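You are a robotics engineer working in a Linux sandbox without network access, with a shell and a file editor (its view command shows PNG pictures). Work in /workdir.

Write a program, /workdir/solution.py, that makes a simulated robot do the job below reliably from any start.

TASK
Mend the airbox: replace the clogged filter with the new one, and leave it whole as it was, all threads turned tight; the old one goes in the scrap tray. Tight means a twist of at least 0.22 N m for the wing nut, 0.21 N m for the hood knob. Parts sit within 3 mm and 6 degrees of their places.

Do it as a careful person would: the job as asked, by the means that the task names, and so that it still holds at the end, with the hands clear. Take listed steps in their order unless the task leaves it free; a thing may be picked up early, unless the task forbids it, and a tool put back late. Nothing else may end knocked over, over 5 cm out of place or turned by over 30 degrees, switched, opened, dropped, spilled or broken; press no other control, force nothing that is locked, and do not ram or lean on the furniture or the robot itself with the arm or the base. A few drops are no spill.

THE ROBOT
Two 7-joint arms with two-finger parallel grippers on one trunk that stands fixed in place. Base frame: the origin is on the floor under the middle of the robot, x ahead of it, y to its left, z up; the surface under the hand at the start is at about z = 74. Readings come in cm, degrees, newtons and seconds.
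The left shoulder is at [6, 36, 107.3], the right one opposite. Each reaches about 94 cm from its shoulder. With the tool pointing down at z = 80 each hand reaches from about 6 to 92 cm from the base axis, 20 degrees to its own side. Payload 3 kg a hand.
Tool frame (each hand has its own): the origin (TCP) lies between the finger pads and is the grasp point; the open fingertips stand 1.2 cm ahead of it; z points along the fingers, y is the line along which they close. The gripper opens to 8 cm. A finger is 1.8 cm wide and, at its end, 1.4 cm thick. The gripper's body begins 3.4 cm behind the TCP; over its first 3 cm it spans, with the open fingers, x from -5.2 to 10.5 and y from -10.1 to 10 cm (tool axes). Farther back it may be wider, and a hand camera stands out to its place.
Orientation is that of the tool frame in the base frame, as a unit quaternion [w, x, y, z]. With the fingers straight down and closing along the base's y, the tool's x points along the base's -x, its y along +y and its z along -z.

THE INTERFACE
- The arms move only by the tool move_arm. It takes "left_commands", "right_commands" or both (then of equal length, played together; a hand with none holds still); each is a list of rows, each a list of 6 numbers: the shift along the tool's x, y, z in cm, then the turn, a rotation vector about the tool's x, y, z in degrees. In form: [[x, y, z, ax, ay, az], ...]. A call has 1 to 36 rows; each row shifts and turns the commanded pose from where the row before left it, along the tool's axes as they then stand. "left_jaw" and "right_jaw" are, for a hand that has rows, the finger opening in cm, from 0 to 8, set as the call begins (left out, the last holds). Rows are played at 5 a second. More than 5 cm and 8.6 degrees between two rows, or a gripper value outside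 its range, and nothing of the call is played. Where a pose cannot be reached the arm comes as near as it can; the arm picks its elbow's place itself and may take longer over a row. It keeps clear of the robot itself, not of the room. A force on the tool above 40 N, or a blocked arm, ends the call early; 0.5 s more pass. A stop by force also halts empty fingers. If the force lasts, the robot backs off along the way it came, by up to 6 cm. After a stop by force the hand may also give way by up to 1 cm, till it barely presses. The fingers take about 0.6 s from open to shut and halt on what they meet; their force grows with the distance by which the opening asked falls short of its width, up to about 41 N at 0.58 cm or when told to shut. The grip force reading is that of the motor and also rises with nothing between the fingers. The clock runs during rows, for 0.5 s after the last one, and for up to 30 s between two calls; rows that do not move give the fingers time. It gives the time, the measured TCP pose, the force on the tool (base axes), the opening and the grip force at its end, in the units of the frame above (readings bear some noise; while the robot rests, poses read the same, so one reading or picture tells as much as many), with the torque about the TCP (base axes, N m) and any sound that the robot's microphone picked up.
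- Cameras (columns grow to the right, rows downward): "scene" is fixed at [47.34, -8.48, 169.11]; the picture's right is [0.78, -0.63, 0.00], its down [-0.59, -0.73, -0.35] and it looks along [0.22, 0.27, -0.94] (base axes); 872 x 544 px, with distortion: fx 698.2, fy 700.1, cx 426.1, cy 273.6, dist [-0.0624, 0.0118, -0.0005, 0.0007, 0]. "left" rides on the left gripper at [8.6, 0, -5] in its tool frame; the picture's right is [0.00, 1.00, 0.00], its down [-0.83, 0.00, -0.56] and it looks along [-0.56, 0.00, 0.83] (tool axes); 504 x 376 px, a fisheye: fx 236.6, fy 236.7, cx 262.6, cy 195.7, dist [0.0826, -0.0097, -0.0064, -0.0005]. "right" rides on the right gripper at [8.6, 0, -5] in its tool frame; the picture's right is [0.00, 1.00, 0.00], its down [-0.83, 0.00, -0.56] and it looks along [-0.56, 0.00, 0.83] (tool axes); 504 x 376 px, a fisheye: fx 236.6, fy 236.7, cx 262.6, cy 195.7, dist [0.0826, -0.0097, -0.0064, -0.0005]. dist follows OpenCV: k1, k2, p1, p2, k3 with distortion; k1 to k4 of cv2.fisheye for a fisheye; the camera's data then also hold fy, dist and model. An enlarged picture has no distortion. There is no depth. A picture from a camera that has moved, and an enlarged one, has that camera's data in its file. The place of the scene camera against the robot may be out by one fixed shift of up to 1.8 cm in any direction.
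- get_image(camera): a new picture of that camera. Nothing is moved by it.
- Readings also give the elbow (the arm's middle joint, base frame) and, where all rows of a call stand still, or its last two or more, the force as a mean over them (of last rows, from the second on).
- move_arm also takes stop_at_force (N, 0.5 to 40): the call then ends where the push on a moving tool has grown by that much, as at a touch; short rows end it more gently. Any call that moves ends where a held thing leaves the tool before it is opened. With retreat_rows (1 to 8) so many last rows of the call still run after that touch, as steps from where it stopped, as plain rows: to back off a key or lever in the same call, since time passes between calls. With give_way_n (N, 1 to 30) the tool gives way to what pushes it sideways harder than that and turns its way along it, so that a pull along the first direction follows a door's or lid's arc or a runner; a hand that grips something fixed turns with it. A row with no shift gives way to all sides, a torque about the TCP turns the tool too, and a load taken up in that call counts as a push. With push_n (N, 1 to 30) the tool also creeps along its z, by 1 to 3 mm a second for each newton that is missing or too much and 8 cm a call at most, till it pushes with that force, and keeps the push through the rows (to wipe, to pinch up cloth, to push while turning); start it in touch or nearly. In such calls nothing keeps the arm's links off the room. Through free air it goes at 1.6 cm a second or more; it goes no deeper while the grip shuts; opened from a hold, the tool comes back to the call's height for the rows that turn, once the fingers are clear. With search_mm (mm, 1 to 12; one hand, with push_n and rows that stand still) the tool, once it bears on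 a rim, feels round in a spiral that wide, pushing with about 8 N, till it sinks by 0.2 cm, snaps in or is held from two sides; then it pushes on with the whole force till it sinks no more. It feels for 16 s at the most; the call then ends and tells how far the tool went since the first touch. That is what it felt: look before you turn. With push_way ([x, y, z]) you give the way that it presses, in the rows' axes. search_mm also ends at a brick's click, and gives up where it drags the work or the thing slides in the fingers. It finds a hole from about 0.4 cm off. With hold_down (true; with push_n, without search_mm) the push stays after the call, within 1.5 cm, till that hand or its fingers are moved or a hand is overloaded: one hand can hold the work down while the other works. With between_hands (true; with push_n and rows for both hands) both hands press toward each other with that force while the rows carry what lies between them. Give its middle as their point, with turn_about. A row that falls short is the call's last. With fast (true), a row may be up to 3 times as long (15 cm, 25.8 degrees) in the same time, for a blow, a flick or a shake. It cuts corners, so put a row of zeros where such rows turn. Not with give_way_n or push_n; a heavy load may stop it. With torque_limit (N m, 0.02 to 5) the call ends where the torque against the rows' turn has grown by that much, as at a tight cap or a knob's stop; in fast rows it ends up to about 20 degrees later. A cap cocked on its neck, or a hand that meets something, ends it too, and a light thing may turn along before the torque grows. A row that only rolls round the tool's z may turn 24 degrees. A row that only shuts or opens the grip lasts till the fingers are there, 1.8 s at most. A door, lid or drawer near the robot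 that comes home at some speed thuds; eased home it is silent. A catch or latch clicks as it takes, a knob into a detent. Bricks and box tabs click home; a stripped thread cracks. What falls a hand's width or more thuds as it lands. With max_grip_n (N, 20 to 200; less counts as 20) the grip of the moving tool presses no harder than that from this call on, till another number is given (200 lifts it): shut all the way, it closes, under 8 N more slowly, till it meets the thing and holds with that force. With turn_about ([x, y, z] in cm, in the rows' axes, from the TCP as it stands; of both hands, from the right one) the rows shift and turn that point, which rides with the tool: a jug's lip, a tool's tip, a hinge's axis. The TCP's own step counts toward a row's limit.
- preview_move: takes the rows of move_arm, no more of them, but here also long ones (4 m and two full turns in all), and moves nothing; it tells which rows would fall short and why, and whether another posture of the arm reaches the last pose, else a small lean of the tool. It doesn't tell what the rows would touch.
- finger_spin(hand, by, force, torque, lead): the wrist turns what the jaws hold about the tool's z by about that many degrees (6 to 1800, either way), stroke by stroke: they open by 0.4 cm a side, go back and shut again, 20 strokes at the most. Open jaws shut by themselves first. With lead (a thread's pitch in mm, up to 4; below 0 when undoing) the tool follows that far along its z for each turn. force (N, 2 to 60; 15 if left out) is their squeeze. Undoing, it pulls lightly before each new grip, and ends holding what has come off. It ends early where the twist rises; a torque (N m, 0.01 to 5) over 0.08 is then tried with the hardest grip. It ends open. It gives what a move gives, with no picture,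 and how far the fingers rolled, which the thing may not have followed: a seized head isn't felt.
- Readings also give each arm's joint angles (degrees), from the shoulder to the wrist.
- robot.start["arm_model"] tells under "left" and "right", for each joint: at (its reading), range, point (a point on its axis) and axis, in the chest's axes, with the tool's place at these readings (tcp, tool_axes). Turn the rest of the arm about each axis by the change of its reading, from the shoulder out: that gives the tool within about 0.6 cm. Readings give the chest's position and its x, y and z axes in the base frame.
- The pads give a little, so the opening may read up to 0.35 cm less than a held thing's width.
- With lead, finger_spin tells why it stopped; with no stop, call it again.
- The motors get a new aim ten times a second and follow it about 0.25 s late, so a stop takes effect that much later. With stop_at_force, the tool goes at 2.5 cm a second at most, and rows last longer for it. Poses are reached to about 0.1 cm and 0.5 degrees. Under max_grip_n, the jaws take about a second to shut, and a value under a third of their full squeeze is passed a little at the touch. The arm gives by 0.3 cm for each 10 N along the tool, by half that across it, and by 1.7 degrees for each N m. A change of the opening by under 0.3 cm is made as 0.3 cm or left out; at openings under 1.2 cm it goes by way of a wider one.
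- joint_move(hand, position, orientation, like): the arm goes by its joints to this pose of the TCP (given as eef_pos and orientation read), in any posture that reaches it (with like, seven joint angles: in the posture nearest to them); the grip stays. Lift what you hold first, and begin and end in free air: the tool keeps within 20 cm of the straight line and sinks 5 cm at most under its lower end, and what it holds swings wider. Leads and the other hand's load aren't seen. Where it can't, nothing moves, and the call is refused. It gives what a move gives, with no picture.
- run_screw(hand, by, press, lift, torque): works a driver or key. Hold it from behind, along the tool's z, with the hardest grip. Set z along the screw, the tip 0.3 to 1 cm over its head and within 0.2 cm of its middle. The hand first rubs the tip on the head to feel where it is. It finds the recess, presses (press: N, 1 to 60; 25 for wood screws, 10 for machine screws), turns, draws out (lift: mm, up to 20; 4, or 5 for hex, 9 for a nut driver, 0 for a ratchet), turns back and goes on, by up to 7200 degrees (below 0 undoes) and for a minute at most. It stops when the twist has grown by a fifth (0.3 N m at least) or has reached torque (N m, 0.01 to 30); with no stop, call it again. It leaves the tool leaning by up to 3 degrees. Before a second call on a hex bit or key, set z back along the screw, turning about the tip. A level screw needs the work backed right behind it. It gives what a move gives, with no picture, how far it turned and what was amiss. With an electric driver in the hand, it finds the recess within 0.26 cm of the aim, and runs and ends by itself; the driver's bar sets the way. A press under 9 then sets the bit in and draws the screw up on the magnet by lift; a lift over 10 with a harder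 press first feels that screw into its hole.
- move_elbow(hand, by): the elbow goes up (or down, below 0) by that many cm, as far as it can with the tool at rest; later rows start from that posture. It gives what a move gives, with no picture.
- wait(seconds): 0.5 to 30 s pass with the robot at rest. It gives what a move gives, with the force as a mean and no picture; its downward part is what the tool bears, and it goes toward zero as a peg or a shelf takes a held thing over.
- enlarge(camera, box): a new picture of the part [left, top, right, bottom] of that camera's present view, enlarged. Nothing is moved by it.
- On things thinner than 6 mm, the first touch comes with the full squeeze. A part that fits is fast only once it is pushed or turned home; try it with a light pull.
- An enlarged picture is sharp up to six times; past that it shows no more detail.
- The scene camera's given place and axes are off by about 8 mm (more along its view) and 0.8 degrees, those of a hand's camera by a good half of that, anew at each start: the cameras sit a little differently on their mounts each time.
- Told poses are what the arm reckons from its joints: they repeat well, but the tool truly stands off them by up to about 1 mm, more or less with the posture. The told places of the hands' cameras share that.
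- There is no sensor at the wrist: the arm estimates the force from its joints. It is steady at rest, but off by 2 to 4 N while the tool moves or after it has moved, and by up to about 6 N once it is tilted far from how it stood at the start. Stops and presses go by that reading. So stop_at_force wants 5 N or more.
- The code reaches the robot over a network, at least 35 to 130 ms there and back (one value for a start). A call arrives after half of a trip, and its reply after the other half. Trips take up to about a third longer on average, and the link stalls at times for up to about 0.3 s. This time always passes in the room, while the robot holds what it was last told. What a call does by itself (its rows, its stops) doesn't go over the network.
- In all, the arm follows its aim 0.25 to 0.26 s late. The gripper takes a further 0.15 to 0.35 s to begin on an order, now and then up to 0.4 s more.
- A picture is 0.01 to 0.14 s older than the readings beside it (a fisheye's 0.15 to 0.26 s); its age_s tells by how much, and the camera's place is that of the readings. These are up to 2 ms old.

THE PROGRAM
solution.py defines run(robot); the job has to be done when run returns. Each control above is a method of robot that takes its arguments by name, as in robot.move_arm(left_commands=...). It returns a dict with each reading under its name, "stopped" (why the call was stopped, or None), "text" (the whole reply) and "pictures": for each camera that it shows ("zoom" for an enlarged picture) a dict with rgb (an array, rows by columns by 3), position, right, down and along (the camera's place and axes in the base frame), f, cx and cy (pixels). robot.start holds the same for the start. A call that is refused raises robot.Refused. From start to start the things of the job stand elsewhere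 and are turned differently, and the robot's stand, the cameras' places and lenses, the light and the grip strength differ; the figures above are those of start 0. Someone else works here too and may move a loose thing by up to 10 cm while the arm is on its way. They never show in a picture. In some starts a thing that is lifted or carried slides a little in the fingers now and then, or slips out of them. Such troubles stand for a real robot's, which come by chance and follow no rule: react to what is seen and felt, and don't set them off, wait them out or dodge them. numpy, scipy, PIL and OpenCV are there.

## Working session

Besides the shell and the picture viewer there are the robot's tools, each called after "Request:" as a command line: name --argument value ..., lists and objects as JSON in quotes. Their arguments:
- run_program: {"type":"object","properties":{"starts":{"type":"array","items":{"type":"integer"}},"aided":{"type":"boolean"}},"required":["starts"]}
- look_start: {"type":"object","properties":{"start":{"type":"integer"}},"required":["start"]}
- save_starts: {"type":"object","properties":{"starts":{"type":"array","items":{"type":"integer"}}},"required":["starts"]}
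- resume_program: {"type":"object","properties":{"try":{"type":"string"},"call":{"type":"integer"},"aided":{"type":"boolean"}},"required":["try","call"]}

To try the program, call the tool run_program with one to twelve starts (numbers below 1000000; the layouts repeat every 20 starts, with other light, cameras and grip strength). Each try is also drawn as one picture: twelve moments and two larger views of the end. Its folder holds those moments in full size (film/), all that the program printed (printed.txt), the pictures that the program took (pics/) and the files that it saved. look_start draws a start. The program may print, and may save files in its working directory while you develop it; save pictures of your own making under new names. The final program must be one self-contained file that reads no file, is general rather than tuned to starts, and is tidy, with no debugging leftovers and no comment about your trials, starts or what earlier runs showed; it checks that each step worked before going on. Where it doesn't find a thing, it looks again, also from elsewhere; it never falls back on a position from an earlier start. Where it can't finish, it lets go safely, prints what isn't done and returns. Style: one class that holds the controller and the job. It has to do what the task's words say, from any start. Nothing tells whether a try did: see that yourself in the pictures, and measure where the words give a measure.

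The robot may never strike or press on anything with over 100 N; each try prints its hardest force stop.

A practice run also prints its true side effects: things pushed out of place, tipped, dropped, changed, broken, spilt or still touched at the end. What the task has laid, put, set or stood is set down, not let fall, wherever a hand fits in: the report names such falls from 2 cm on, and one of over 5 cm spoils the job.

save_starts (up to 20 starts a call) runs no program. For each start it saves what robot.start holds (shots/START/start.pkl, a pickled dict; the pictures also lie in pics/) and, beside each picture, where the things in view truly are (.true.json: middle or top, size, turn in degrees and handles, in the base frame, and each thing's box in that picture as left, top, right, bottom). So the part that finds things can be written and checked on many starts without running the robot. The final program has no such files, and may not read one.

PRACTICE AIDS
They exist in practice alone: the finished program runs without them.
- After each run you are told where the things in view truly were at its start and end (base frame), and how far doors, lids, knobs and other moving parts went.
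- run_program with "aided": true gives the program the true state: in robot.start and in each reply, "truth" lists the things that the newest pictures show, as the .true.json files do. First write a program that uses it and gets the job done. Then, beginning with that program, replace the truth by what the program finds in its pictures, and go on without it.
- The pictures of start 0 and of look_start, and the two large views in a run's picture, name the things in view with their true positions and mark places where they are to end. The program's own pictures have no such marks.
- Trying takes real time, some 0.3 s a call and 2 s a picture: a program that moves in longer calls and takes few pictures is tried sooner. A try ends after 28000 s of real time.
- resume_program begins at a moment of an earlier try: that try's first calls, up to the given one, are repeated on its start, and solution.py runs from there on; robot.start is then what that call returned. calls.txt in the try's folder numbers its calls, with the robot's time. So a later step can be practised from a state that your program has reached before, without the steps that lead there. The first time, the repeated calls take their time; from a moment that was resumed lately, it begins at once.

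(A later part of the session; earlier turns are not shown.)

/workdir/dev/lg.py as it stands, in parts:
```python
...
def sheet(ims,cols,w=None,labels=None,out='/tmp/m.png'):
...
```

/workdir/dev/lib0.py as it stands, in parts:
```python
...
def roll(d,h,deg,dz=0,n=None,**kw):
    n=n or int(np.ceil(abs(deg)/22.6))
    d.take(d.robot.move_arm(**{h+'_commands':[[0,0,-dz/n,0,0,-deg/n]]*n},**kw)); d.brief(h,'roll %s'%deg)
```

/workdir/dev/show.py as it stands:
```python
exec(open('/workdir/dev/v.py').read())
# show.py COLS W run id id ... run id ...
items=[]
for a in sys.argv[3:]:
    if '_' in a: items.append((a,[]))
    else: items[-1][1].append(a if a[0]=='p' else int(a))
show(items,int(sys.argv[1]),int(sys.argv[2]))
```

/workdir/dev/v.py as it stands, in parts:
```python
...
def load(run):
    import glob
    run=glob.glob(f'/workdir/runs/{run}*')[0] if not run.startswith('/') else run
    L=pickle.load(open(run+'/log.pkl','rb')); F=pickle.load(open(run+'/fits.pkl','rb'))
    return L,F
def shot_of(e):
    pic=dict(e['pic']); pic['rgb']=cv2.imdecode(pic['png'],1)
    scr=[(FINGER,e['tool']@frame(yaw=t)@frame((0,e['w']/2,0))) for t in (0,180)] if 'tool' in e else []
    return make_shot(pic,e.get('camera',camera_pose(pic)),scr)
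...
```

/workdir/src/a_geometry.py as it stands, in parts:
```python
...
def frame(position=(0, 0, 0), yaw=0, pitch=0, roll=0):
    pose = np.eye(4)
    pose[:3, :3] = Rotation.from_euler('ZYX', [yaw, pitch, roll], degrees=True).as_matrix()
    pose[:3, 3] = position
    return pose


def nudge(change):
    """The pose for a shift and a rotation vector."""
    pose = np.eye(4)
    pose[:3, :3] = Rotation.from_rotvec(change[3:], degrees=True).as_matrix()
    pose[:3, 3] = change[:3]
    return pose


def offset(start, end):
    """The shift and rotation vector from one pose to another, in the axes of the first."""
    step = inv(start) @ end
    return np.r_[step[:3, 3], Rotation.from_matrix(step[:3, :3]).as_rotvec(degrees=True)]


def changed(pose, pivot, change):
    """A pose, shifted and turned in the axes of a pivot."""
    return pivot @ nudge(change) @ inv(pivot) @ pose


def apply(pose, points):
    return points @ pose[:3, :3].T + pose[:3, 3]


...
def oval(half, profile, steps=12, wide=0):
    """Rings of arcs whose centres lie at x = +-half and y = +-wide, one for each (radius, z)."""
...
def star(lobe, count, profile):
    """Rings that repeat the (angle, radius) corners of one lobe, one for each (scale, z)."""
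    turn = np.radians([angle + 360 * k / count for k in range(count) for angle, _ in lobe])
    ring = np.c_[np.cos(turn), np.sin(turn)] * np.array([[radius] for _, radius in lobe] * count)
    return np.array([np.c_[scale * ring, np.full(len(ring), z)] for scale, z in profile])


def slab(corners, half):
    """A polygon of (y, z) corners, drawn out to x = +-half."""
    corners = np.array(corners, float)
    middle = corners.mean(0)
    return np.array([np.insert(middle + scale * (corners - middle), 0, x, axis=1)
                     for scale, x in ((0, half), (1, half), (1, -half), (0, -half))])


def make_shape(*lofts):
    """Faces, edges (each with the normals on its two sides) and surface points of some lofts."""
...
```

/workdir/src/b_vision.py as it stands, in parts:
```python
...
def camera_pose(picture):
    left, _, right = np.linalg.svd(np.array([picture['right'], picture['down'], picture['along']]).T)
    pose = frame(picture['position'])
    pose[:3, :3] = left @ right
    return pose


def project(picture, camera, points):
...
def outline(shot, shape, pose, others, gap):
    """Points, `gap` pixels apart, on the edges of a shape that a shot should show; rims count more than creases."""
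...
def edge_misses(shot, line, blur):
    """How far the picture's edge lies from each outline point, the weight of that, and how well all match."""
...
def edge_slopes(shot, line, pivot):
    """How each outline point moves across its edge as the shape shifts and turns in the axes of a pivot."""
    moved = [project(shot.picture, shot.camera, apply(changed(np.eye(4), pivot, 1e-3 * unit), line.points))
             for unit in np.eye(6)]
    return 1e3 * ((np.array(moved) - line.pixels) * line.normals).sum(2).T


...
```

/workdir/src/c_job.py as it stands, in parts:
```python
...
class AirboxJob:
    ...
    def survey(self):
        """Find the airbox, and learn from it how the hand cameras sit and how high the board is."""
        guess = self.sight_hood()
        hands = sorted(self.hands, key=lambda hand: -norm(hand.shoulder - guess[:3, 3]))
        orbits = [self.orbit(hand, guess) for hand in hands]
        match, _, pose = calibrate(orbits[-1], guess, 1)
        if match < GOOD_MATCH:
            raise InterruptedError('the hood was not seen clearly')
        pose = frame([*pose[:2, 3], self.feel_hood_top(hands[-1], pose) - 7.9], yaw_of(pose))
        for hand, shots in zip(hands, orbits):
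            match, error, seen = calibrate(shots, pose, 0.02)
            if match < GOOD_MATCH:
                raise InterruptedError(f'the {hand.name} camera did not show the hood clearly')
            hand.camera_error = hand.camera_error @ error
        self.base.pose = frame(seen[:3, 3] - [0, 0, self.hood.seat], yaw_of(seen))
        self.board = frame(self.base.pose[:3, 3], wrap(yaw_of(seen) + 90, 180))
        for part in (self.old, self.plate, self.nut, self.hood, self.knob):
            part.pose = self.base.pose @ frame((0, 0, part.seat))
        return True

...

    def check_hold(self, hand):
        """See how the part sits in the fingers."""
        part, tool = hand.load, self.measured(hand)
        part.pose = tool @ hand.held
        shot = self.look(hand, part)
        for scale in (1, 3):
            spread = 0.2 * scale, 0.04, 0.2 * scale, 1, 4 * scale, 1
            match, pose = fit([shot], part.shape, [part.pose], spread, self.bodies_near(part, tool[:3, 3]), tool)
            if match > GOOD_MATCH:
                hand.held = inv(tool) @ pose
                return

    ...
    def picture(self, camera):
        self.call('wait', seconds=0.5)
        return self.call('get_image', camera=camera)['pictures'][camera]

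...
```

View /tmp/m.png

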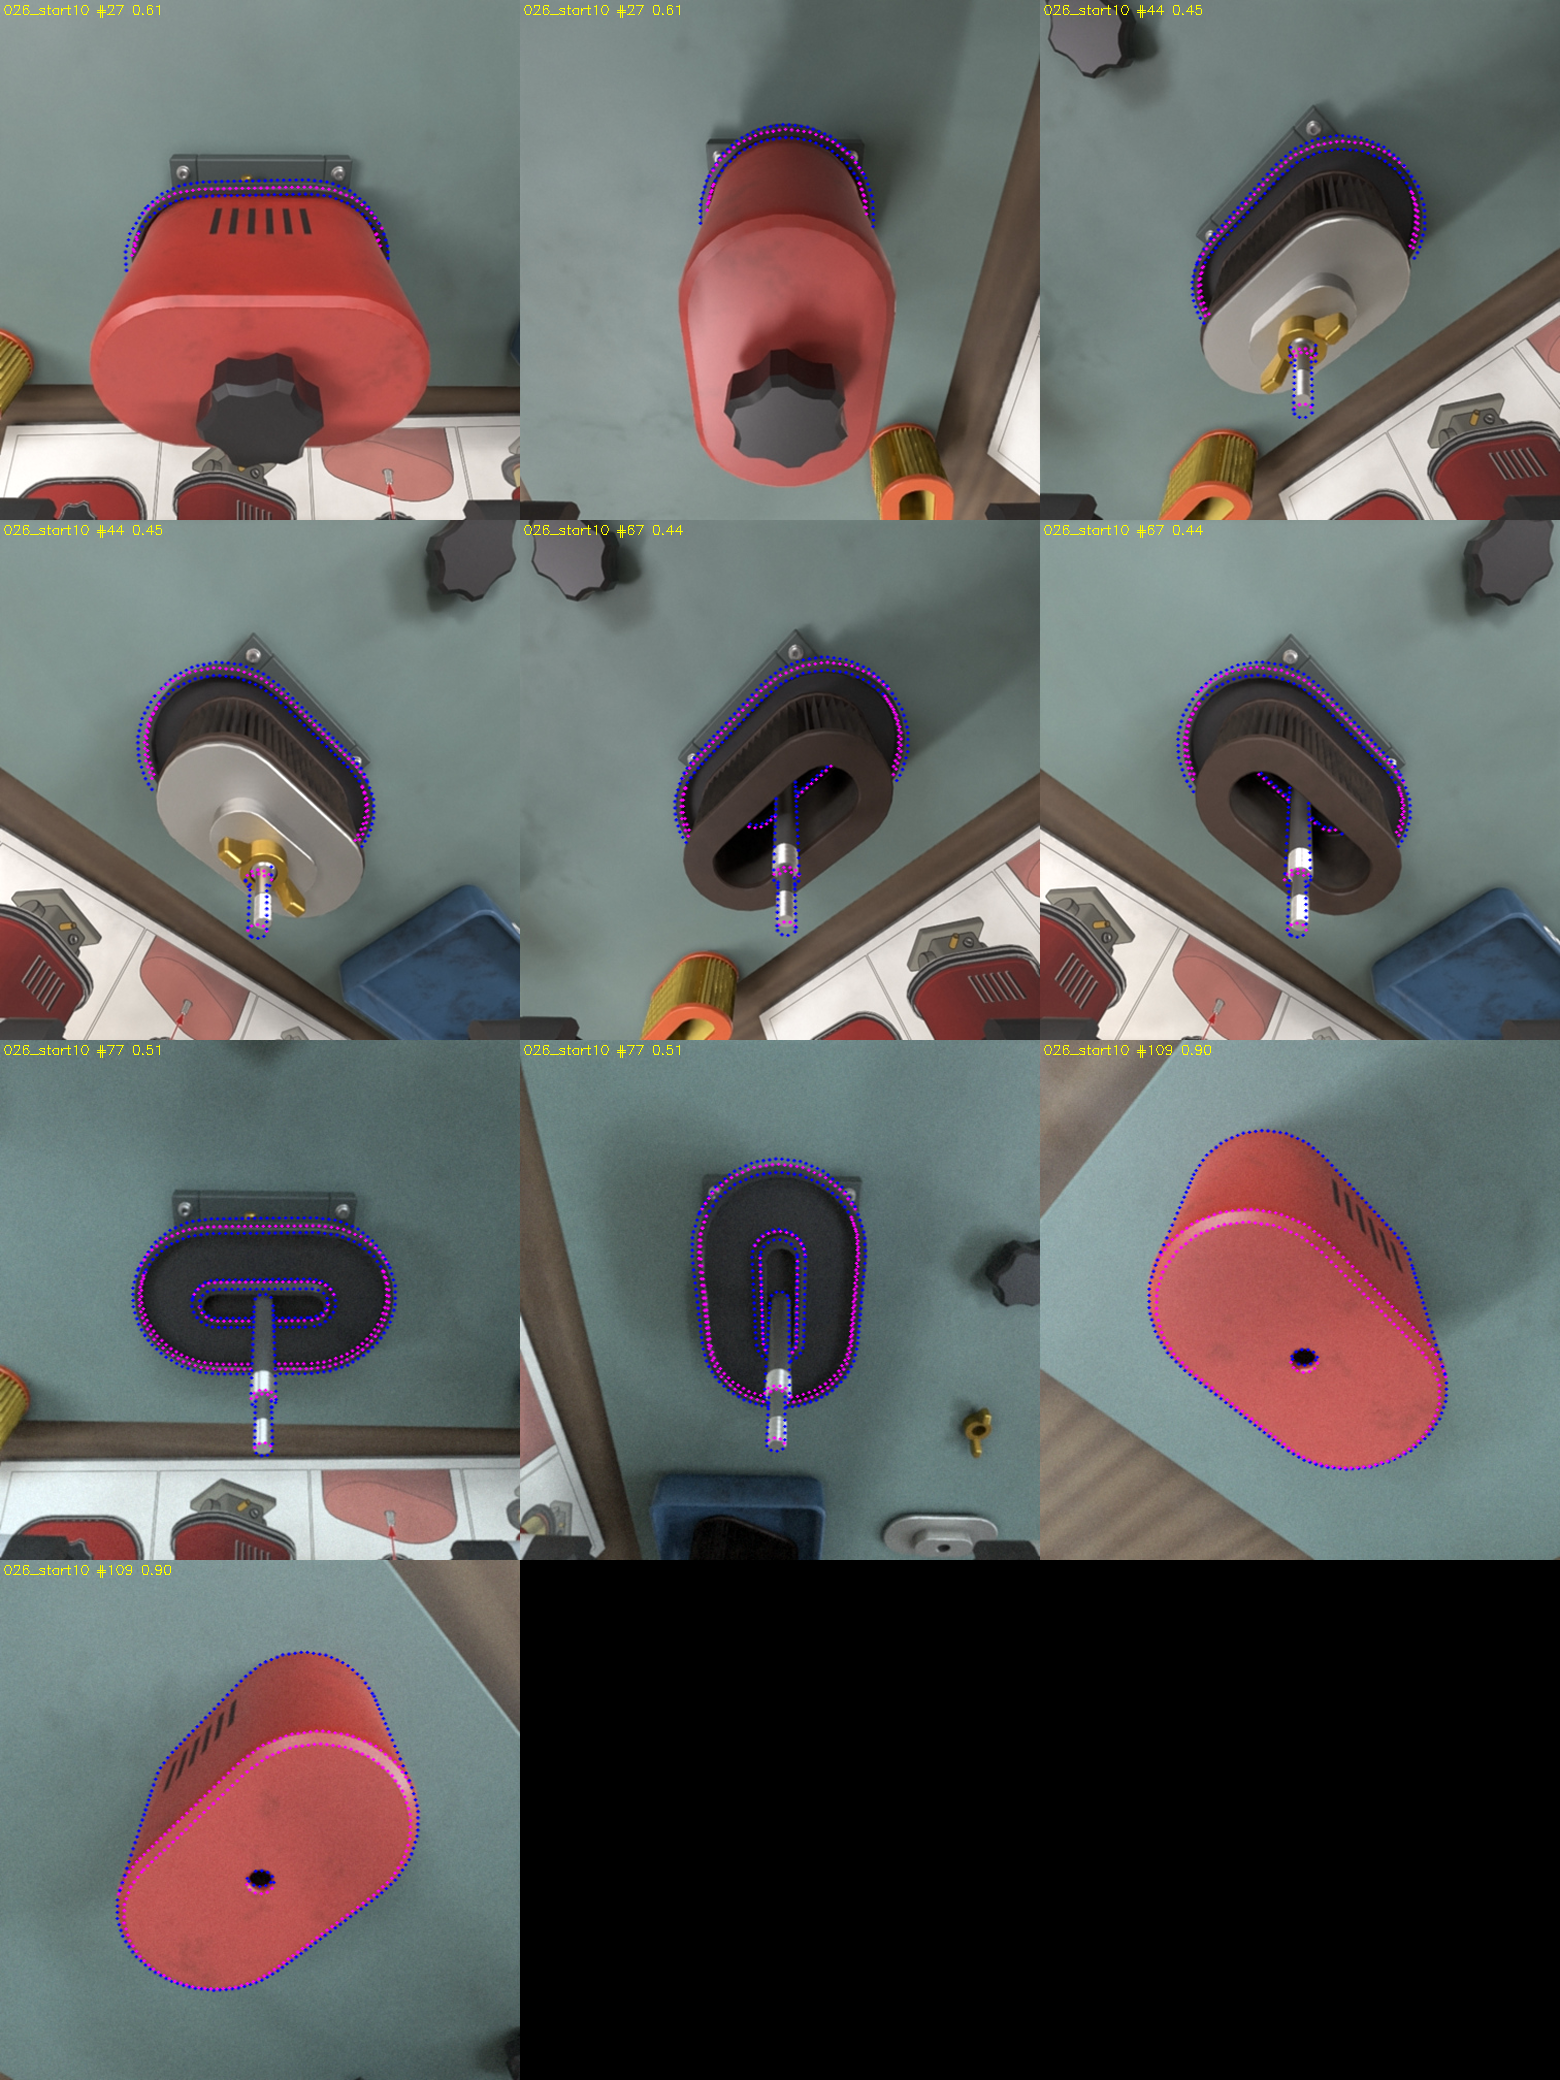

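```bash
cd /workdir; cat > /tmp/a.py <<'E'
exec(open('/workdir/dev/v.py').read())
ims=[]
for run,ids in (('026_start16',(60,61)),('026_start3',(60,61))):
    L,F=load(run)
    for i in ids:
        im=cv2.imdecode(L[i]['pic']['png'],1); print(im.shape,L[i]['tag'])
        h=im.shape[0]; im=im[int(h*.15):int(h*.85),int(h*.15):int(h*.85)]
        im=(255*(im/255.)**0.5).astype(np.uint8)
        ims.append(cv2.resize(im,(800,800),interpolation=cv2.INTER_CUBIC))
lg.sheet(ims,2,800,['']*4)
E
python3 /tmp/a.py; python3 - <<'E'
import pickle
L=pickle.load(open('/workdir/runs/026_start16/log.pkl','rb'))
for k,v in L[60]['truth'].items(): print(k,v)
E
```

```text
(504, 504, 3) look<views
(504, 504, 3) look<views
(504, 504, 3) look<views
(504, 504, 3) look<views
new filter {'name': 'new filter', 'centre': [60.0, -15.2, 77.7], 'size': [8.2, 4.4, 4.6], 'yaw': -34.0, 'tilt': 0, 'foot_top_z': [75.4, 80.0]}
red airbox hood {'name': 'red airbox hood', 'centre': [53.5, 24.6, 79.3], 'size': [9.8, 5.8, 7.9], 'yaw': 0.0, 'tilt': 0, 'foot_top_z': [75.4, 83.3]}
hood knob {'name': 'hood knob', 'centre': [53.7, 2.4, 76.3], 'size': [3.1, 3.1, 1.8], 'yaw': -67.0, 'tilt': 0, 'foot_top_z': [75.4, 77.2]}
scrap tray {'name': 'scrap tray', 'centre': [67.5, 21.5, 76.8], 'size': [14.0, 11.0, 2.8], 'yaw': -90.0, 'tilt': 0, 'foot_top_z': [75.4, 78.2]}
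airbox base {'name': 'airbox base', 'centre': [65.1, 0.0, 81.9], 'size': [10.7, 6.7, 13.0], 'yaw': -90.0, 'tilt': 0, 'foot_top_z': [75.4, 88.4]}
airbox board {'name': 'airbox board', 'centre': [60.5, 0.0, 75.2], 'size': [64.0, 30.0, 2.4], 'yaw': -90.0, 'tilt': 0, 'foot_top_z': [74.0, 76.4]}
airbox leaflet {'name': 'airbox leaflet', 'centre': [90.0, 0.5, 87.3], 'size': [42.0, 19.3, 26.5], 'yaw': -83.0, 'tilt': 0, 'foot_top_z': [74.0, 100.5]}
filter retaining plate {'name': 'filter retaining plate', 'centre': [59.0, 9.8, 76.2], 'size': [7.4, 4.2, 1.6], 'yaw': -33.0, 'tilt': 0, 'foot_top_z': [75.4, 77.0]}
wing nut {'name': 'wing nut', 'centre': [53.3, -25.1, 76.1], 'size': [3.4, 1.5, 1.5], 'yaw': -58.0, 'tilt': 0, 'foot_top_z': [75.4, 76.9]}
clogged filter {'name': 'clogged filter', 'centre': [67.6, 21.6, 78.1], 'size': [8.2, 4.4, 4.6], 'yaw': -180.0, 'tilt': 0, 'foot_top_z': [75.8, 80.4]}
```

View /tmp/m.png

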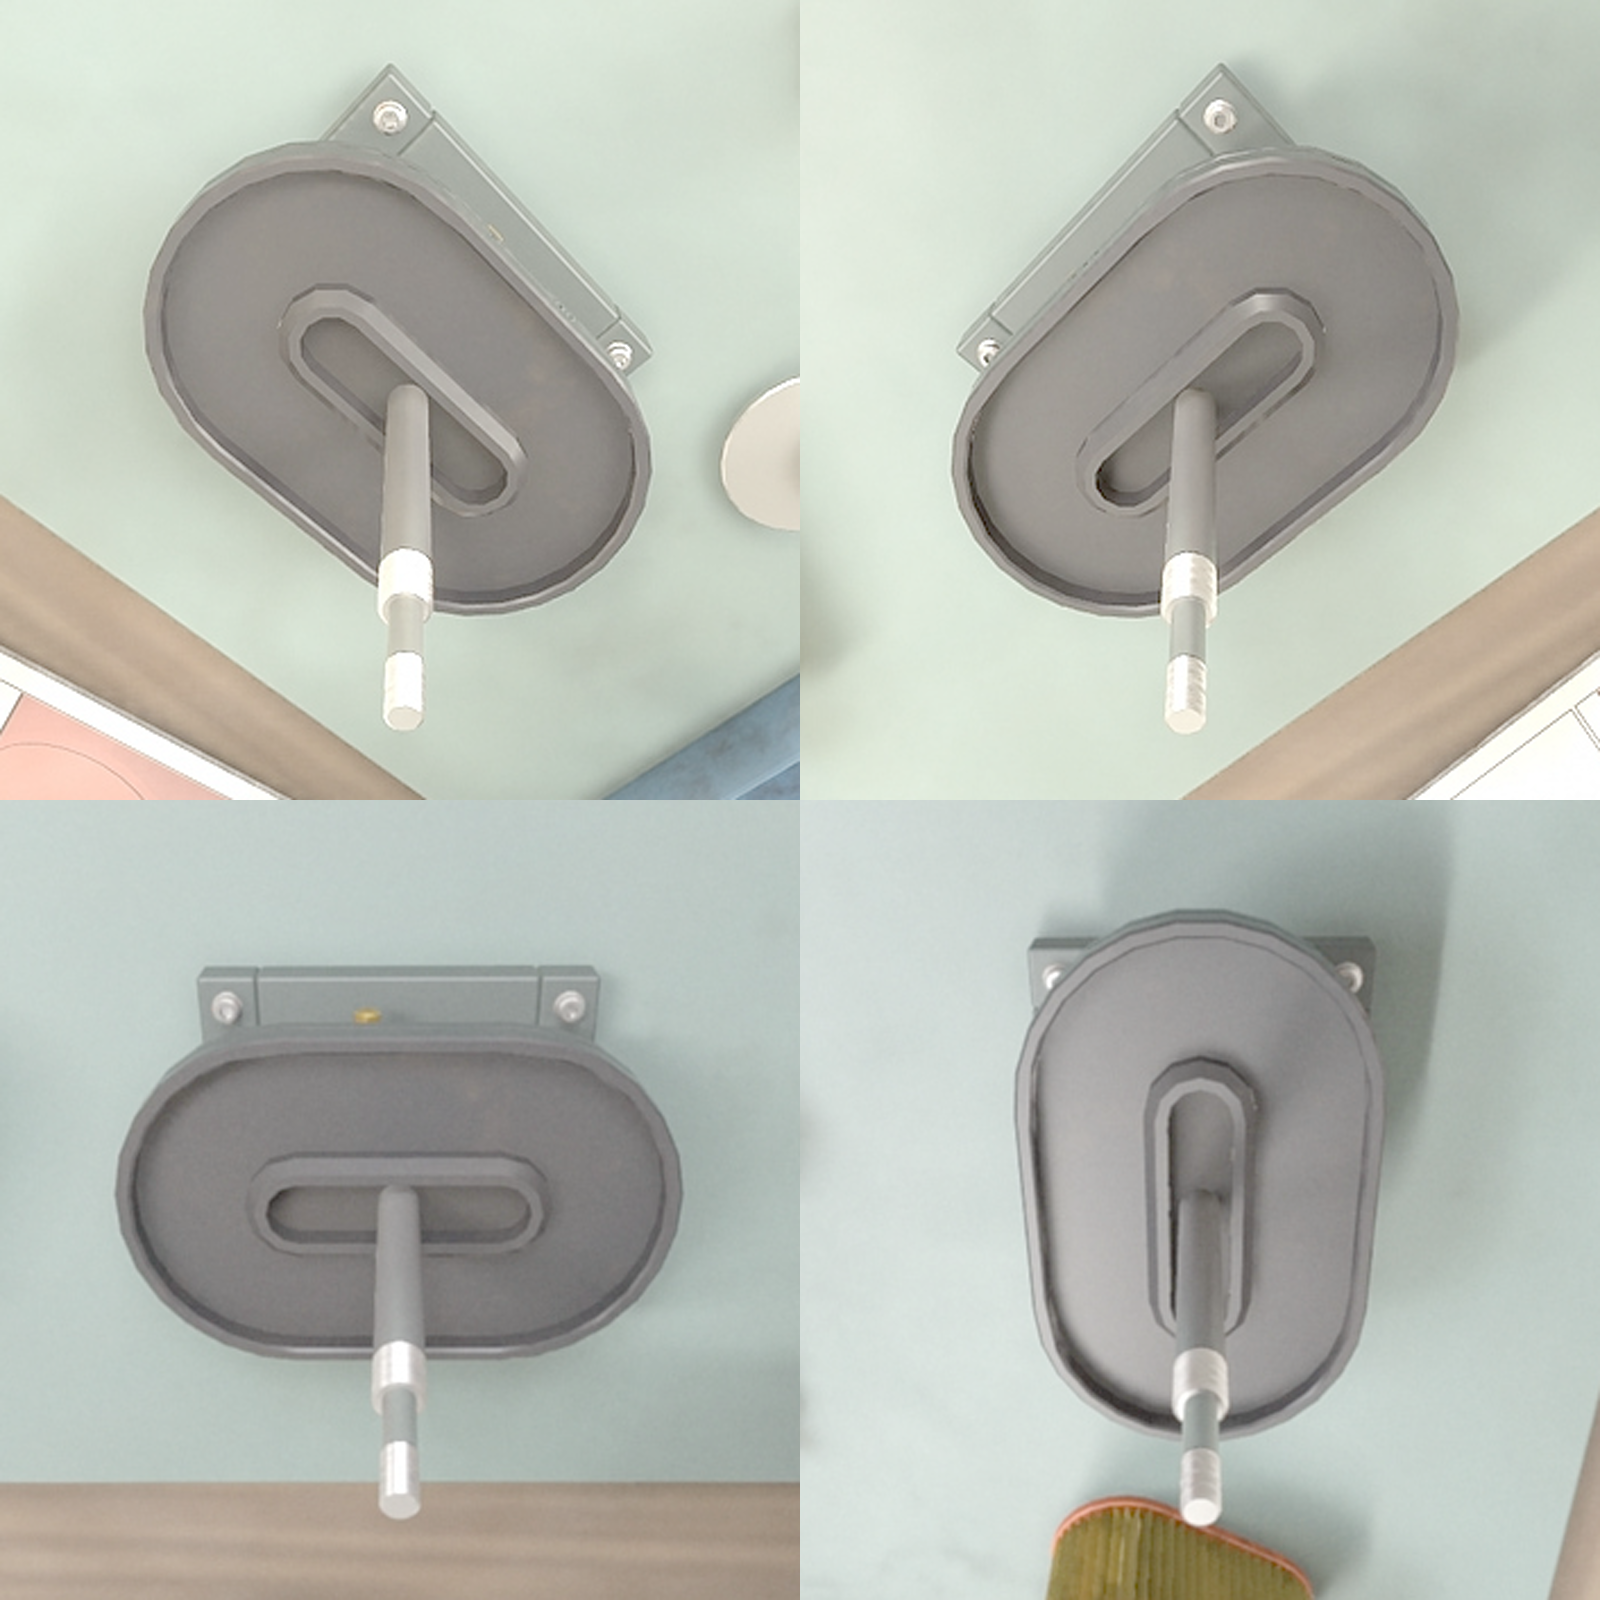

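```bash
cd /workdir; python3 dev/show.py 3 520 026_start16 18 63 026_start3 19 
```

```text
(no output)
```

View /tmp/m.png

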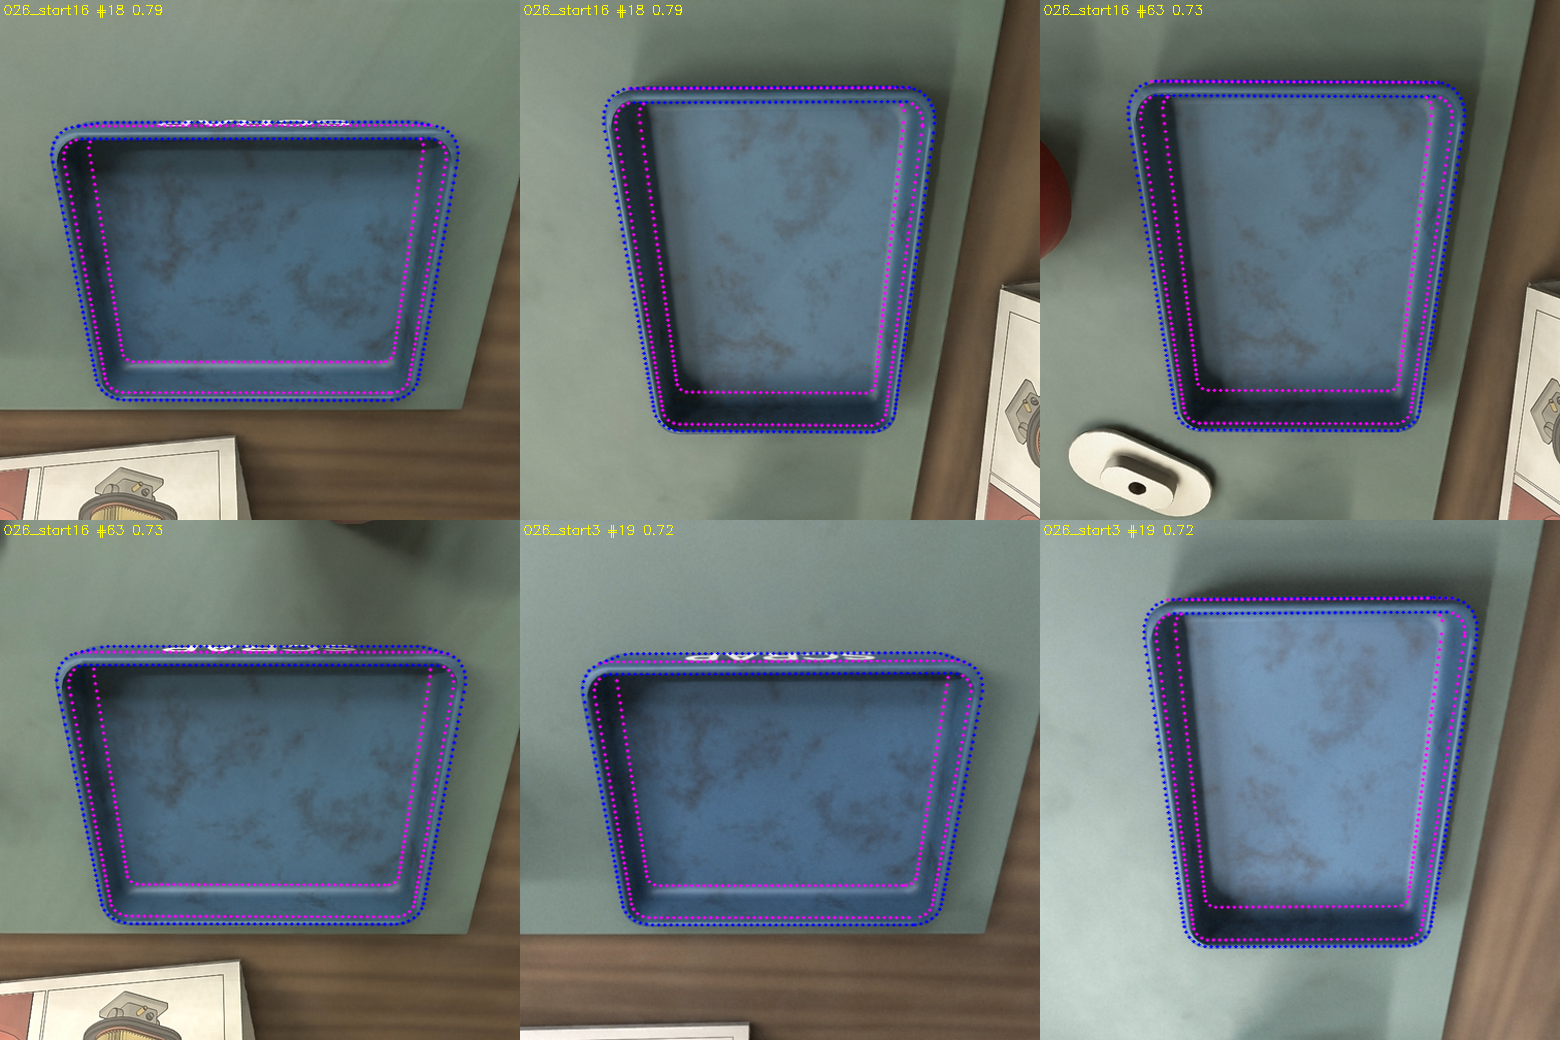

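```bash
cd /workdir; cat > dev/ba.py <<'E'
exec(open('/workdir/dev/v.py').read())
import scipy.sparse as sp, scipy.sparse.linalg as spl, json, os
DEF={
'NUT':(dict(r=.77,h=.78,hole=.44,y0=.6,z0=.02,tip=1.7,z1=.75,top=1.42,y2=1.06,z3=.6,t=.19),
  lambda p:(oval(0,[(p.r,0),(p.r,p.h),(p.hole,p.h),(p.hole,0)]),)+tuple(slab([(.6,p.z0),(p.tip,p.z1),(p.tip,p.top),(p.y2,p.top),(.6,p.z3)],p.t)*k for k in ([1,1,1],[-1,-1,1]))),
'KNOB':(dict(R=1.55,a=7.5,r1=1.31,r2=1.29,z0=.63,z1=1.6,s=.877,top=1.8,c=.85),
  lambda p:(star([(-p.a,p.R),(p.a,p.R),(22,p.r1),(30,p.r2),(38,p.r1)],6,[(0,p.z0),(1,p.z0),(1,p.z1),(p.s,p.top),(0,p.top)]),oval(0,[(p.c,0),(p.c,p.z0+.01),(.25,p.z0+.01),(.25,0)]))),
'HOOD':(dict(half=1.99,r0=2.9,r1=2.74,z1=7.685,r2=2.5,hole=.376,top=7.9),
  lambda p:(np.r_[oval(p.half,[(p.r0,0),(p.r1,p.z1),(p.r2,p.top)]),oval(0,[(p.hole,p.top),(p.hole,7.52)]),oval(p.half,[(2.55,7.52),(2.7,0)])],)),
'PLATE':(dict(half=1.91,R=2.1,z0=.45,z1=.63,bh=1.0,br=.99,top=1.6,hole=.46),
  lambda p:(np.r_[oval(p.half,[(1.0,0),(1.0,p.z0),(p.R,p.z0),(p.R,p.z1)]),oval(p.bh,[(p.br,p.z1),(p.br,p.top)]),oval(0,[(p.hole,p.top),(p.hole,0)])],)),
'FILTER':(dict(half=1.89,R=2.2,cap=.24,r=2.14,top=4.6,hole=1.09),
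  lambda p:(oval(p.half,[(p.R,0),(p.R,p.cap),(p.r,p.cap),(p.r,p.top-p.cap),(p.R,p.top-p.cap),(p.R,p.top),(p.hole,p.top),(p.hole,0)]),)),
'BASE':(dict(half=2.0,R=3.35,z0=3.95,top=4.6,ri=3.15,rb=3.0,sh=1.94,s0=1.06,s1=.9,s2=.73,sz=4.5,a=.39,zs=10.83,b=.245,tip=13.),
  lambda p:(oval(p.half,[(0,p.z0),(p.R,p.z0),(p.R,p.top),(p.ri,p.top),(p.rb,4.2),(0,4.2)]),oval(p.sh,[(p.s0,4.2),(p.s1,p.sz),(p.s2,p.sz),(p.s2,4.2)]),
            oval(0,[(0,4.2),(p.a,4.2),(p.a,p.zs),(p.b,p.zs),(p.b,p.tip),(0,p.tip)],8))),
'TRAY':(dict(half=5.9,wide=4.4,r0=.9,r1=1.1,top=2.7,r2=.7,r3=.5),
  lambda p:(oval(p.half,[(0,0),(p.r0,0),(p.r1,p.top),(p.r2,p.top),(p.r3,.4),(0,.4)],9,p.wide),)),
}
if os.path.exists('/tmp/ba.json') and 'fresh' not in sys.argv:
    for k,v in json.load(open('/tmp/ba.json')).items(): DEF[k][0].update({a:b for a,b in v.items() if a in DEF[k][0]})
def raw(lofts): return np.concatenate([np.stack([r,e],2).reshape(-1,2,3) for r in lofts for e in (np.roll(r,-1,1),np.roll(r,-1,0))])
def build():
    S={}
    for k,(par,f) in DEF.items():
        lo=f(SimpleNamespace(**par)); sh=make_shape(*lo); R=raw(lo)
        look={e.tobytes():i for i,e in enumerate(R)}; idx=[look[e.tobytes()] for e in sh.edges]
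        sh.d=np.array([(raw(f(SimpleNamespace(**{**par,n:par[n]+1e-4})))[idx]-sh.edges)/1e-4 for n in par]); S[k]=sh
    return S
def dpoints(sh,local):
    a,b=sh.edges[:,0],sh.edges[:,1]; d=b-a
    t=np.clip(((local[:,None]-a)*d).sum(2)/(d*d).sum(1),0,1); dist=norm(local[:,None]-a-t[...,None]*d,axis=2); i=dist.argmin(1); t=t[np.arange(len(i)),i][:,None]
    return sh.d[:,i,0]*(1-t)+sh.d[:,i,1]*t
NAMES={'NUT':['wing nut'],'KNOB':['hood knob'],'HOOD':['red airbox hood'],'PLATE':['filter retaining plate'],'FILTER':['new filter','clogged filter'],'BASE':['airbox base'],'TRAY':['scrap tray']}
H={'NUT':1.46,'KNOB':1.8,'HOOD':7.9,'PLATE':1.6,'FILTER':4.6,'BASE':13,'TRAY':2.8}; YO={'NUT':90,'KNOB':7.5}
def tp(k,t):
    z=(t['foot_top_z'][0]+t['foot_top_z'][1]+t['centre'][2])/3
    if k=='NUT' and t['tilt']==0 and t['foot_top_z'][0]==75.4: z=75.4+H[k]/2
    return frame([*t['centre'][:2],z],t['yaw']+YO.get(k,0))@frame((0,0,-H[k]/2))
runs=[a for a in sys.argv[1:] if '_' in a]; G=[]; cams={}; SHOT={}
for run in runs:
    L,F=load(run); seen=set()
    for f in F:
        k=f['shape']; key=(k,tuple(f['shots']))
        if key in seen or f['match']<.4 or k not in DEF: continue
        seen.add(key); tr=L[f['shots'][-1]]['truth']
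        c=[tr[n] for n in NAMES[k] if n in tr]
        if not c: continue
        t=min(c,key=lambda t:norm(tp(k,t)[:3,3]-f['pose'][:3,3]))
        if norm(tp(k,t)[:3,3]-f['pose'][:3,3])>1.5 or t['tilt']>2: continue
        if f['caller']=='calibrate' or f['caller']=='sight_hood': f['others']=[('KNOB',tp(k,t)@frame((0,0,7.9))),('BASE',tp(k,t)@frame((0,0,-4.2)))]
        hand=L[f['shots'][0]]['hand']; cams.setdefault((run,hand),None)
        errs=[e['err'] for e in L if e.get('hand')==hand and 'err' in e]
        cams[run,hand]=cams[run,hand] if cams[run,hand] is not None else np.r_[offset(np.eye(4),errs[-1]),0,0,0]
        for i in f['shots']:
            if (run,i) not in SHOT:
                e=L[i]; s=shot_of(e); s.distances=None; s.tensor=s.tensor.astype(np.float32); told=e['tool']@MOUNT if 0 else None
                # camera = told@err@inv(told)@cp ; told has cp's position, recover from any whole picture
                s.e=e; s.cp=camera_pose(s.picture); s.picture={a:b for a,b in s.picture.items() if a not in('rgb','png')}; SHOT[run,i]=s
        G.append(dict(run=run,hand=hand,k=k,shots=f['shots'],T=tp(k,t),d=np.zeros(6),held=f['caller']=='check_hold',others=f['others'],caller=f['caller']))
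    for hand in ('left','right'):
        P=pickle.load(open(glob0:=__import__('glob').glob(f'/workdir/runs/{run}*')[0]+'/state_0000.pkl','rb'))
        SHOT[run,hand]=P[hand].mount
cam0={k:v.copy() for k,v in cams.items()}
print(len(G),'groups')
P0={k:dict(v[0]) for k,v in DEF.items()}
for it,blur in enumerate((3,2.5,2,1.5,1.5,1.5,1.5)):
    S=build(); off={}; n=0
    for k in DEF: off[k]=n; n+=len(DEF[k][0])
    for k in cams: off[k]=n; n+=9
    N=n+6*len(G); A=sp.lil_matrix((N,N)); Ad=np.zeros((n,n)); b=np.zeros(N); ms={}; blocks=[]
    for gi,g in enumerate(G):
        sh=S[g['k']]; pivot=frame(apply(g['T'],sh.centre)); T=changed(g['T'],pivot,g['d']); c=cams[g['run'],g['hand']]
        cols=np.r_[off[g['k']]+np.arange(len(sh.d)),off[g['run'],g['hand']]+np.arange(9)]; M=np.zeros((len(cols)+6,)*2); v=np.zeros(len(cols)+6)
        for i in g['shots']:
            s=SHOT[g['run'],i]; told=s.e['tool']@SHOT[g['run'],g['hand']]
            s.camera=frame(c[6:])@told@nudge(c[:6])@inv(told)@s.cp
            o=outline(s,sh,T,[(S[a],frame(c[6:])@X) for a,X in g['others']],5)
            if len(o.points)<8: continue
            mis,w,m=edge_misses(s,o,blur); ms.setdefault(g['k']+('h' if g['held'] else ''),[]).append(m)
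            dp=dpoints(sh,apply(inv(T),o.points))@T[:3,:3].T
            Js=1e3*((project(s.picture,s.camera,o.points+1e-3*dp)-o.pixels)*o.normals).sum(2).T
            J=np.c_[Js,-edge_slopes(s,o,frame(c[6:])@told@nudge(c[:6])),-edge_slopes(s,o,np.eye(4))[:,:3],edge_slopes(s,o,pivot)]
            M+=J.T@(J*w[:,None]); v+=J.T@(mis*w)
        sg=np.array([.05,.05,.04,.7,.7,.7] if g['held'] else [.05,.05,.04,.1,.1,.5]); m=len(cols)
        Mg=M[m:,m:]+np.diag(1/sg**2); vg=v[m:]-g['d']/sg**2; K=np.linalg.solve(Mg,np.c_[M[m:,:m],vg])
        Ad[np.ix_(cols,cols)]+=M[:m,:m]-M[:m,m:]@K[:,:m]; b[cols]+=v[:m]-M[:m,m:]@K[:,m]; blocks.append((cols,K))
    b=b[:n]
    for k in DEF:
        for j,a in enumerate(DEF[k][0]):
            sg=.002 if (k,a) in(('HOOD','top'),('FILTER','top'),('BASE','tip')) else 2 if a=='a' and k=='KNOB' else .08
            Ad[off[k]+j,off[k]+j]+=1/sg**2; b[off[k]+j]-=(DEF[k][0][a]-P0[k][a])/sg**2
    for k in cams:
        sg=np.array([.5]*6+[.06]*3); ix=off[k]+np.arange(9); Ad[ix,ix]+=1/sg**2; b[ix]-=cams[k]/sg**2
    x=np.linalg.solve(Ad,b); sd=np.sqrt(np.diag(inv(Ad)))
    for k in DEF:
        for j,a in enumerate(DEF[k][0]): DEF[k][0][a]+=x[off[k]+j]
    for k in cams: cams[k]=cams[k]+x[off[k]:off[k]+9]
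    for g,(cols,K) in zip(G,blocks): g['d']=g['d']+K[:,-1]-K[:,:-1]@x[cols]
    print(it,{k:round(float(np.mean(v)),2) for k,v in ms.items()},flush=True)
for k in DEF: print(k,' '.join('%s=%.3f(%.3f)'%(a,v,sd[off[k]+j]) for j,(a,v) in enumerate(DEF[k][0].items())))
for k in cams: print(k,cams[k],'was',cam0[k][:6])
for k in DEF:
    for h in (0,1):
        D=np.array([g['d'] for g in G if g['k']==k and g['held']==h])
        if len(D): print(k,h,len(D),D.mean(0),D.std(0))
json.dump({k:v[0] for k,v in DEF.items()},open('/tmp/ba.json','w'))
E
free -g | head -2; time python3 dev/ba.py fresh 026_start16 026_start3 026_start10
```

```text
               total        used        free      shared  buff/cache   available
Mem:               3           0           3           0           0           3
289 groups
0 {'HOOD': 0.83, 'TRAY': 0.76, 'FILTER': 0.76, 'KNOB': 0.68, 'BASE': 0.64, 'KNOBh': 0.53, 'HOODh': 0.76, 'NUT': 0.56, 'PLATE': 0.68, 'NUTh': 0.58, 'PLATEh': 0.7, 'FILTERh': 0.6}
1 {'HOOD': 0.88, 'TRAY': 0.77, 'FILTER': 0.86, 'KNOB': 0.84, 'BASE': 0.7, 'KNOBh': 0.65, 'HOODh': 0.82, 'NUT': 0.66, 'PLATE': 0.75, 'NUTh': 0.72, 'PLATEh': 0.77, 'FILTERh': 0.62}
2 {'HOOD': 0.89, 'TRAY': 0.77, 'FILTER': 0.87, 'KNOB': 0.89, 'BASE': 0.69, 'KNOBh': 0.75, 'HOODh': 0.81, 'NUT': 0.72, 'PLATE': 0.77, 'NUTh': 0.78, 'PLATEh': 0.75, 'FILTERh': 0.63}
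3 {'HOOD': 0.86, 'TRAY': 0.72, 'FILTER': 0.84, 'KNOB': 0.89, 'BASE': 0.62, 'KNOBh': 0.78, 'HOODh': 0.77, 'NUT': 0.74, 'PLATE': 0.76, 'NUTh': 0.77, 'PLATEh': 0.69, 'FILTERh': 0.63}
4 {'HOOD': 0.87, 'TRAY': 0.78, 'FILTER': 0.86, 'KNOB': 0.91, 'BASE': 0.65, 'KNOBh': 0.81, 'HOODh': 0.78, 'NUT': 0.79, 'PLATE': 0.78, 'NUTh': 0.8, 'PLATEh': 0.72, 'FILTERh': 0.7}
5 {'HOOD': 0.87, 'TRAY': 0.82, 'FILTER': 0.87, 'KNOB': 0.91, 'BASE': 0.67, 'KNOBh': 0.82, 'HOODh': 0.78, 'NUT': 0.79, 'PLATE': 0.79, 'NUTh': 0.82, 'PLATEh': 0.73, 'FILTERh': 0.73}
6 {'HOOD': 0.87, 'TRAY': 0.83, 'FILTER': 0.87, 'KNOB': 0.91, 'BASE': 0.68, 'KNOBh': 0.82, 'HOODh': 0.78, 'NUT': 0.8, 'PLATE': 0.8, 'NUTh': 0.82, 'PLATEh': 0.74, 'FILTERh': 0.75}
NUT r=0.745(0.004) h=0.762(0.010) hole=0.432(0.005) y0=0.600(0.080) z0=0.021(0.022) tip=1.666(0.007) z1=0.723(0.019) top=1.376(0.010) y2=1.035(0.011) z3=0.616(0.032) t=0.183(0.004)
KNOB R=1.598(0.003) a=7.418(0.110) r1=1.350(0.004) r2=1.330(0.006) z0=0.582(0.010) z1=1.583(0.010) s=0.877(0.002) top=1.791(0.009) c=0.870(0.011)
HOOD half=2.009(0.004) r0=2.911(0.005) r1=2.760(0.004) z1=7.704(0.006) r2=2.511(0.004) hole=0.369(0.009) top=7.901(0.002)
PLATE half=1.899(0.004) R=2.079(0.003) z0=0.484(0.013) z1=0.669(0.010) bh=0.990(0.006) br=0.987(0.003) top=1.596(0.010) hole=0.459(0.004)
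FILTER half=1.901(0.004) R=2.189(0.002) cap=0.343(0.004) r=2.159(0.004) top=4.598(0.002) hole=1.109(0.003)
BASE half=1.997(0.006) R=3.296(0.005) z0=4.007(0.025) top=4.652(0.015) ri=3.112(0.006) rb=3.000(0.006) sh=1.928(0.024) s0=0.989(0.021) s1=0.980(0.016) s2=0.769(0.013) sz=4.516(0.036) a=0.380(0.007) zs=10.787(0.027) b=0.233(0.004) tip=13.000(0.002)
TRAY half=6.020(0.018) wide=4.507(0.018) r0=0.896(0.019) r1=0.963(0.020) top=2.733(0.016) r2=0.729(0.019) r3=0.554(0.020)
('026_start16', 'left') [ 0.23  0.04  0.28  0.05 -0.09  0.17 -0.04  0.05  0.01] was [0.2  0.06 0.4  0.16 0.07 0.  ]
('026_start16', 'right') [ 0.16 -0.13 -0.78 -0.15 -0.   -0.17 -0.12  0.09 -0.01] was [ 0.19 -0.09 -0.69 -0.03 -0.14 -0.13]
('026_start3', 'right') [ 0.15  0.13  0.19 -0.1  -0.27 -0.01  0.   -0.02 -0.  ] was [ 0.14  0.13  0.27 -0.1  -0.17 -0.16]
('026_start3', 'left') [-0.06  0.14 -0.33  0.7  -0.45  0.26  0.04  0.02 -0.04] was [-0.1   0.15 -0.18  0.79 -0.22 -0.13]
('026_start10', 'right') [-0.06 -0.31 -0.32 -0.5  -0.11 -0.58  0.04 -0.02 -0.01] was [-0.04 -0.22 -0.22 -0.28 -0.24 -0.15]
('026_start10', 'left') [-0.02 -0.09  0.99  0.3   0.12 -0.18  0.09  0.02 -0.05] was [ 0.03 -0.1   1.13  0.34 -0.04 -0.04]
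NUT 0 24 [-0.01 -0.01 -0.    0.   -0.   -0.01] [0.03 0.03 0.02 0.   0.   0.1 ]
NUT 1 6 [-0.01  0.01 -0.    0.07  0.07 -0.04] [0.02 0.04 0.01 0.37 0.01 0.21]
KNOB 0 25 [-0.    0.01 -0.   -0.    0.   -0.04] [0.02 0.03 0.02 0.   0.   0.07]
KNOB 1 24 [0.   0.   0.   0.06 0.14 0.01] [0.02 0.03 0.02 0.13 0.17 0.13]
HOOD 0 57 [ 0.   -0.    0.01  0.    0.   -0.03] [0.02 0.02 0.02 0.01 0.01 0.12]
HOOD 1 10 [ 0.   -0.01  0.01  0.07  0.07 -0.03] [0.02 0.02 0.01 0.19 0.17 0.17]
PLATE 0 37 [ 0.01  0.    0.    0.   -0.    0.01] [0.03 0.03 0.02 0.01 0.01 0.14]
PLATE 1 6 [-0.   -0.    0.   -0.1  -0.12  0.03] [0.02 0.02 0.01 0.16 0.21 0.12]
FILTER 0 26 [-0.01 -0.01 -0.02 -0.    0.   -0.04] [0.03 0.02 0.02 0.02 0.01 0.14]
FILTER 1 7 [ 0.01  0.    0.    0.25 -0.05 -0.07] [0.03 0.03 0.01 0.51 0.33 0.23]
BASE 0 52 [-0.   -0.    0.    0.   -0.    0.01] [0.03 0.02 0.01 0.01 0.01 0.07]
TRAY 0 15 [-0.01  0.02  0.    0.01  0.02  0.02] [0.02 0.02 0.01 0.01 0.01 0.05]
real	1m54.331s
user	3m3.484s
sys	0m7.319s
```

```bash
cd /workdir; time python3 dev/ba.py 026_start16 026_start3 026_start10 | tail -28 | head -16
```

```text
4 {'HOOD': 0.87, 'TRAY': 0.83, 'FILTER': 0.87, 'KNOB': 0.9, 'BASE': 0.64, 'KNOBh': 0.81, 'HOODh': 0.78, 'NUT': 0.78, 'PLATE': 0.78, 'NUTh': 0.8, 'PLATEh': 0.72, 'FILTERh': 0.75}
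5 {'HOOD': 0.87, 'TRAY': 0.83, 'FILTER': 0.88, 'KNOB': 0.91, 'BASE': 0.66, 'KNOBh': 0.82, 'HOODh': 0.78, 'NUT': 0.79, 'PLATE': 0.78, 'NUTh': 0.81, 'PLATEh': 0.73, 'FILTERh': 0.76}
6 {'HOOD': 0.88, 'TRAY': 0.83, 'FILTER': 0.88, 'KNOB': 0.91, 'BASE': 0.68, 'KNOBh': 0.82, 'HOODh': 0.78, 'NUT': 0.8, 'PLATE': 0.79, 'NUTh': 0.82, 'PLATEh': 0.75, 'FILTERh': 0.77}
NUT r=0.745(0.004) h=0.761(0.010) hole=0.433(0.005) y0=0.600(0.080) z0=0.021(0.022) tip=1.665(0.007) z1=0.721(0.019) top=1.375(0.010) y2=1.037(0.011) z3=0.618(0.032) t=0.184(0.004)
KNOB R=1.599(0.003) a=7.414(0.110) r1=1.350(0.004) r2=1.331(0.006) z0=0.578(0.010) z1=1.579(0.010) s=0.877(0.002) top=1.788(0.009) c=0.873(0.011)
HOOD half=2.009(0.004) r0=2.911(0.006) r1=2.761(0.004) z1=7.704(0.006) r2=2.512(0.004) hole=0.368(0.009) top=7.901(0.002)
PLATE half=1.902(0.004) R=2.080(0.003) z0=0.544(0.013) z1=0.664(0.010) bh=0.991(0.006) br=0.988(0.003) top=1.590(0.010) hole=0.459(0.004)
FILTER half=1.901(0.004) R=2.187(0.003) cap=0.357(0.004) r=2.158(0.004) top=4.595(0.002) hole=1.110(0.003)
BASE half=1.993(0.006) R=3.298(0.005) z0=4.292(0.021) top=4.712(0.021) ri=3.067(0.007) rb=2.994(0.006) sh=1.968(0.028) s0=0.940(0.041) s1=1.004(0.016) s2=0.804(0.019) sz=4.482(0.036) a=0.382(0.007) zs=10.781(0.028) b=0.233(0.004) tip=13.000(0.002)
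TRAY half=6.045(0.018) wide=4.531(0.019) r0=0.877(0.020) r1=0.939(0.020) top=2.722(0.017) r2=0.707(0.019) r3=0.580(0.021)
('026_start16', 'left') [ 0.23  0.04  0.28  0.04 -0.1   0.18 -0.04  0.05  0.01] was [0.2  0.06 0.4  0.16 0.07 0.  ]
('026_start16', 'right') [ 0.16 -0.15 -0.77 -0.21 -0.   -0.17 -0.12  0.09 -0.01] was [ 0.19 -0.09 -0.69 -0.03 -0.14 -0.13]
('026_start3', 'right') [ 0.15  0.11  0.19 -0.14 -0.28 -0.01  0.   -0.02 -0.  ] was [ 0.14  0.13  0.27 -0.1  -0.17 -0.16]
('026_start3', 'left') [-0.06  0.15 -0.35  0.69 -0.45  0.27  0.04  0.02 -0.05] was [-0.1   0.15 -0.18  0.79 -0.22 -0.13]
('026_start10', 'right') [-0.06 -0.33 -0.32 -0.55 -0.11 -0.58  0.04 -0.02 -0.01] was [-0.04 -0.22 -0.22 -0.28 -0.24 -0.15]
('026_start10', 'left') [-0.02 -0.08  0.99  0.31  0.11 -0.17  0.08  0.02 -0.06] was [ 0.03 -0.1   1.13  0.34 -0.04 -0.04]
real	1m55.029s
user	3m2.923s
sys	0m7.114s
```

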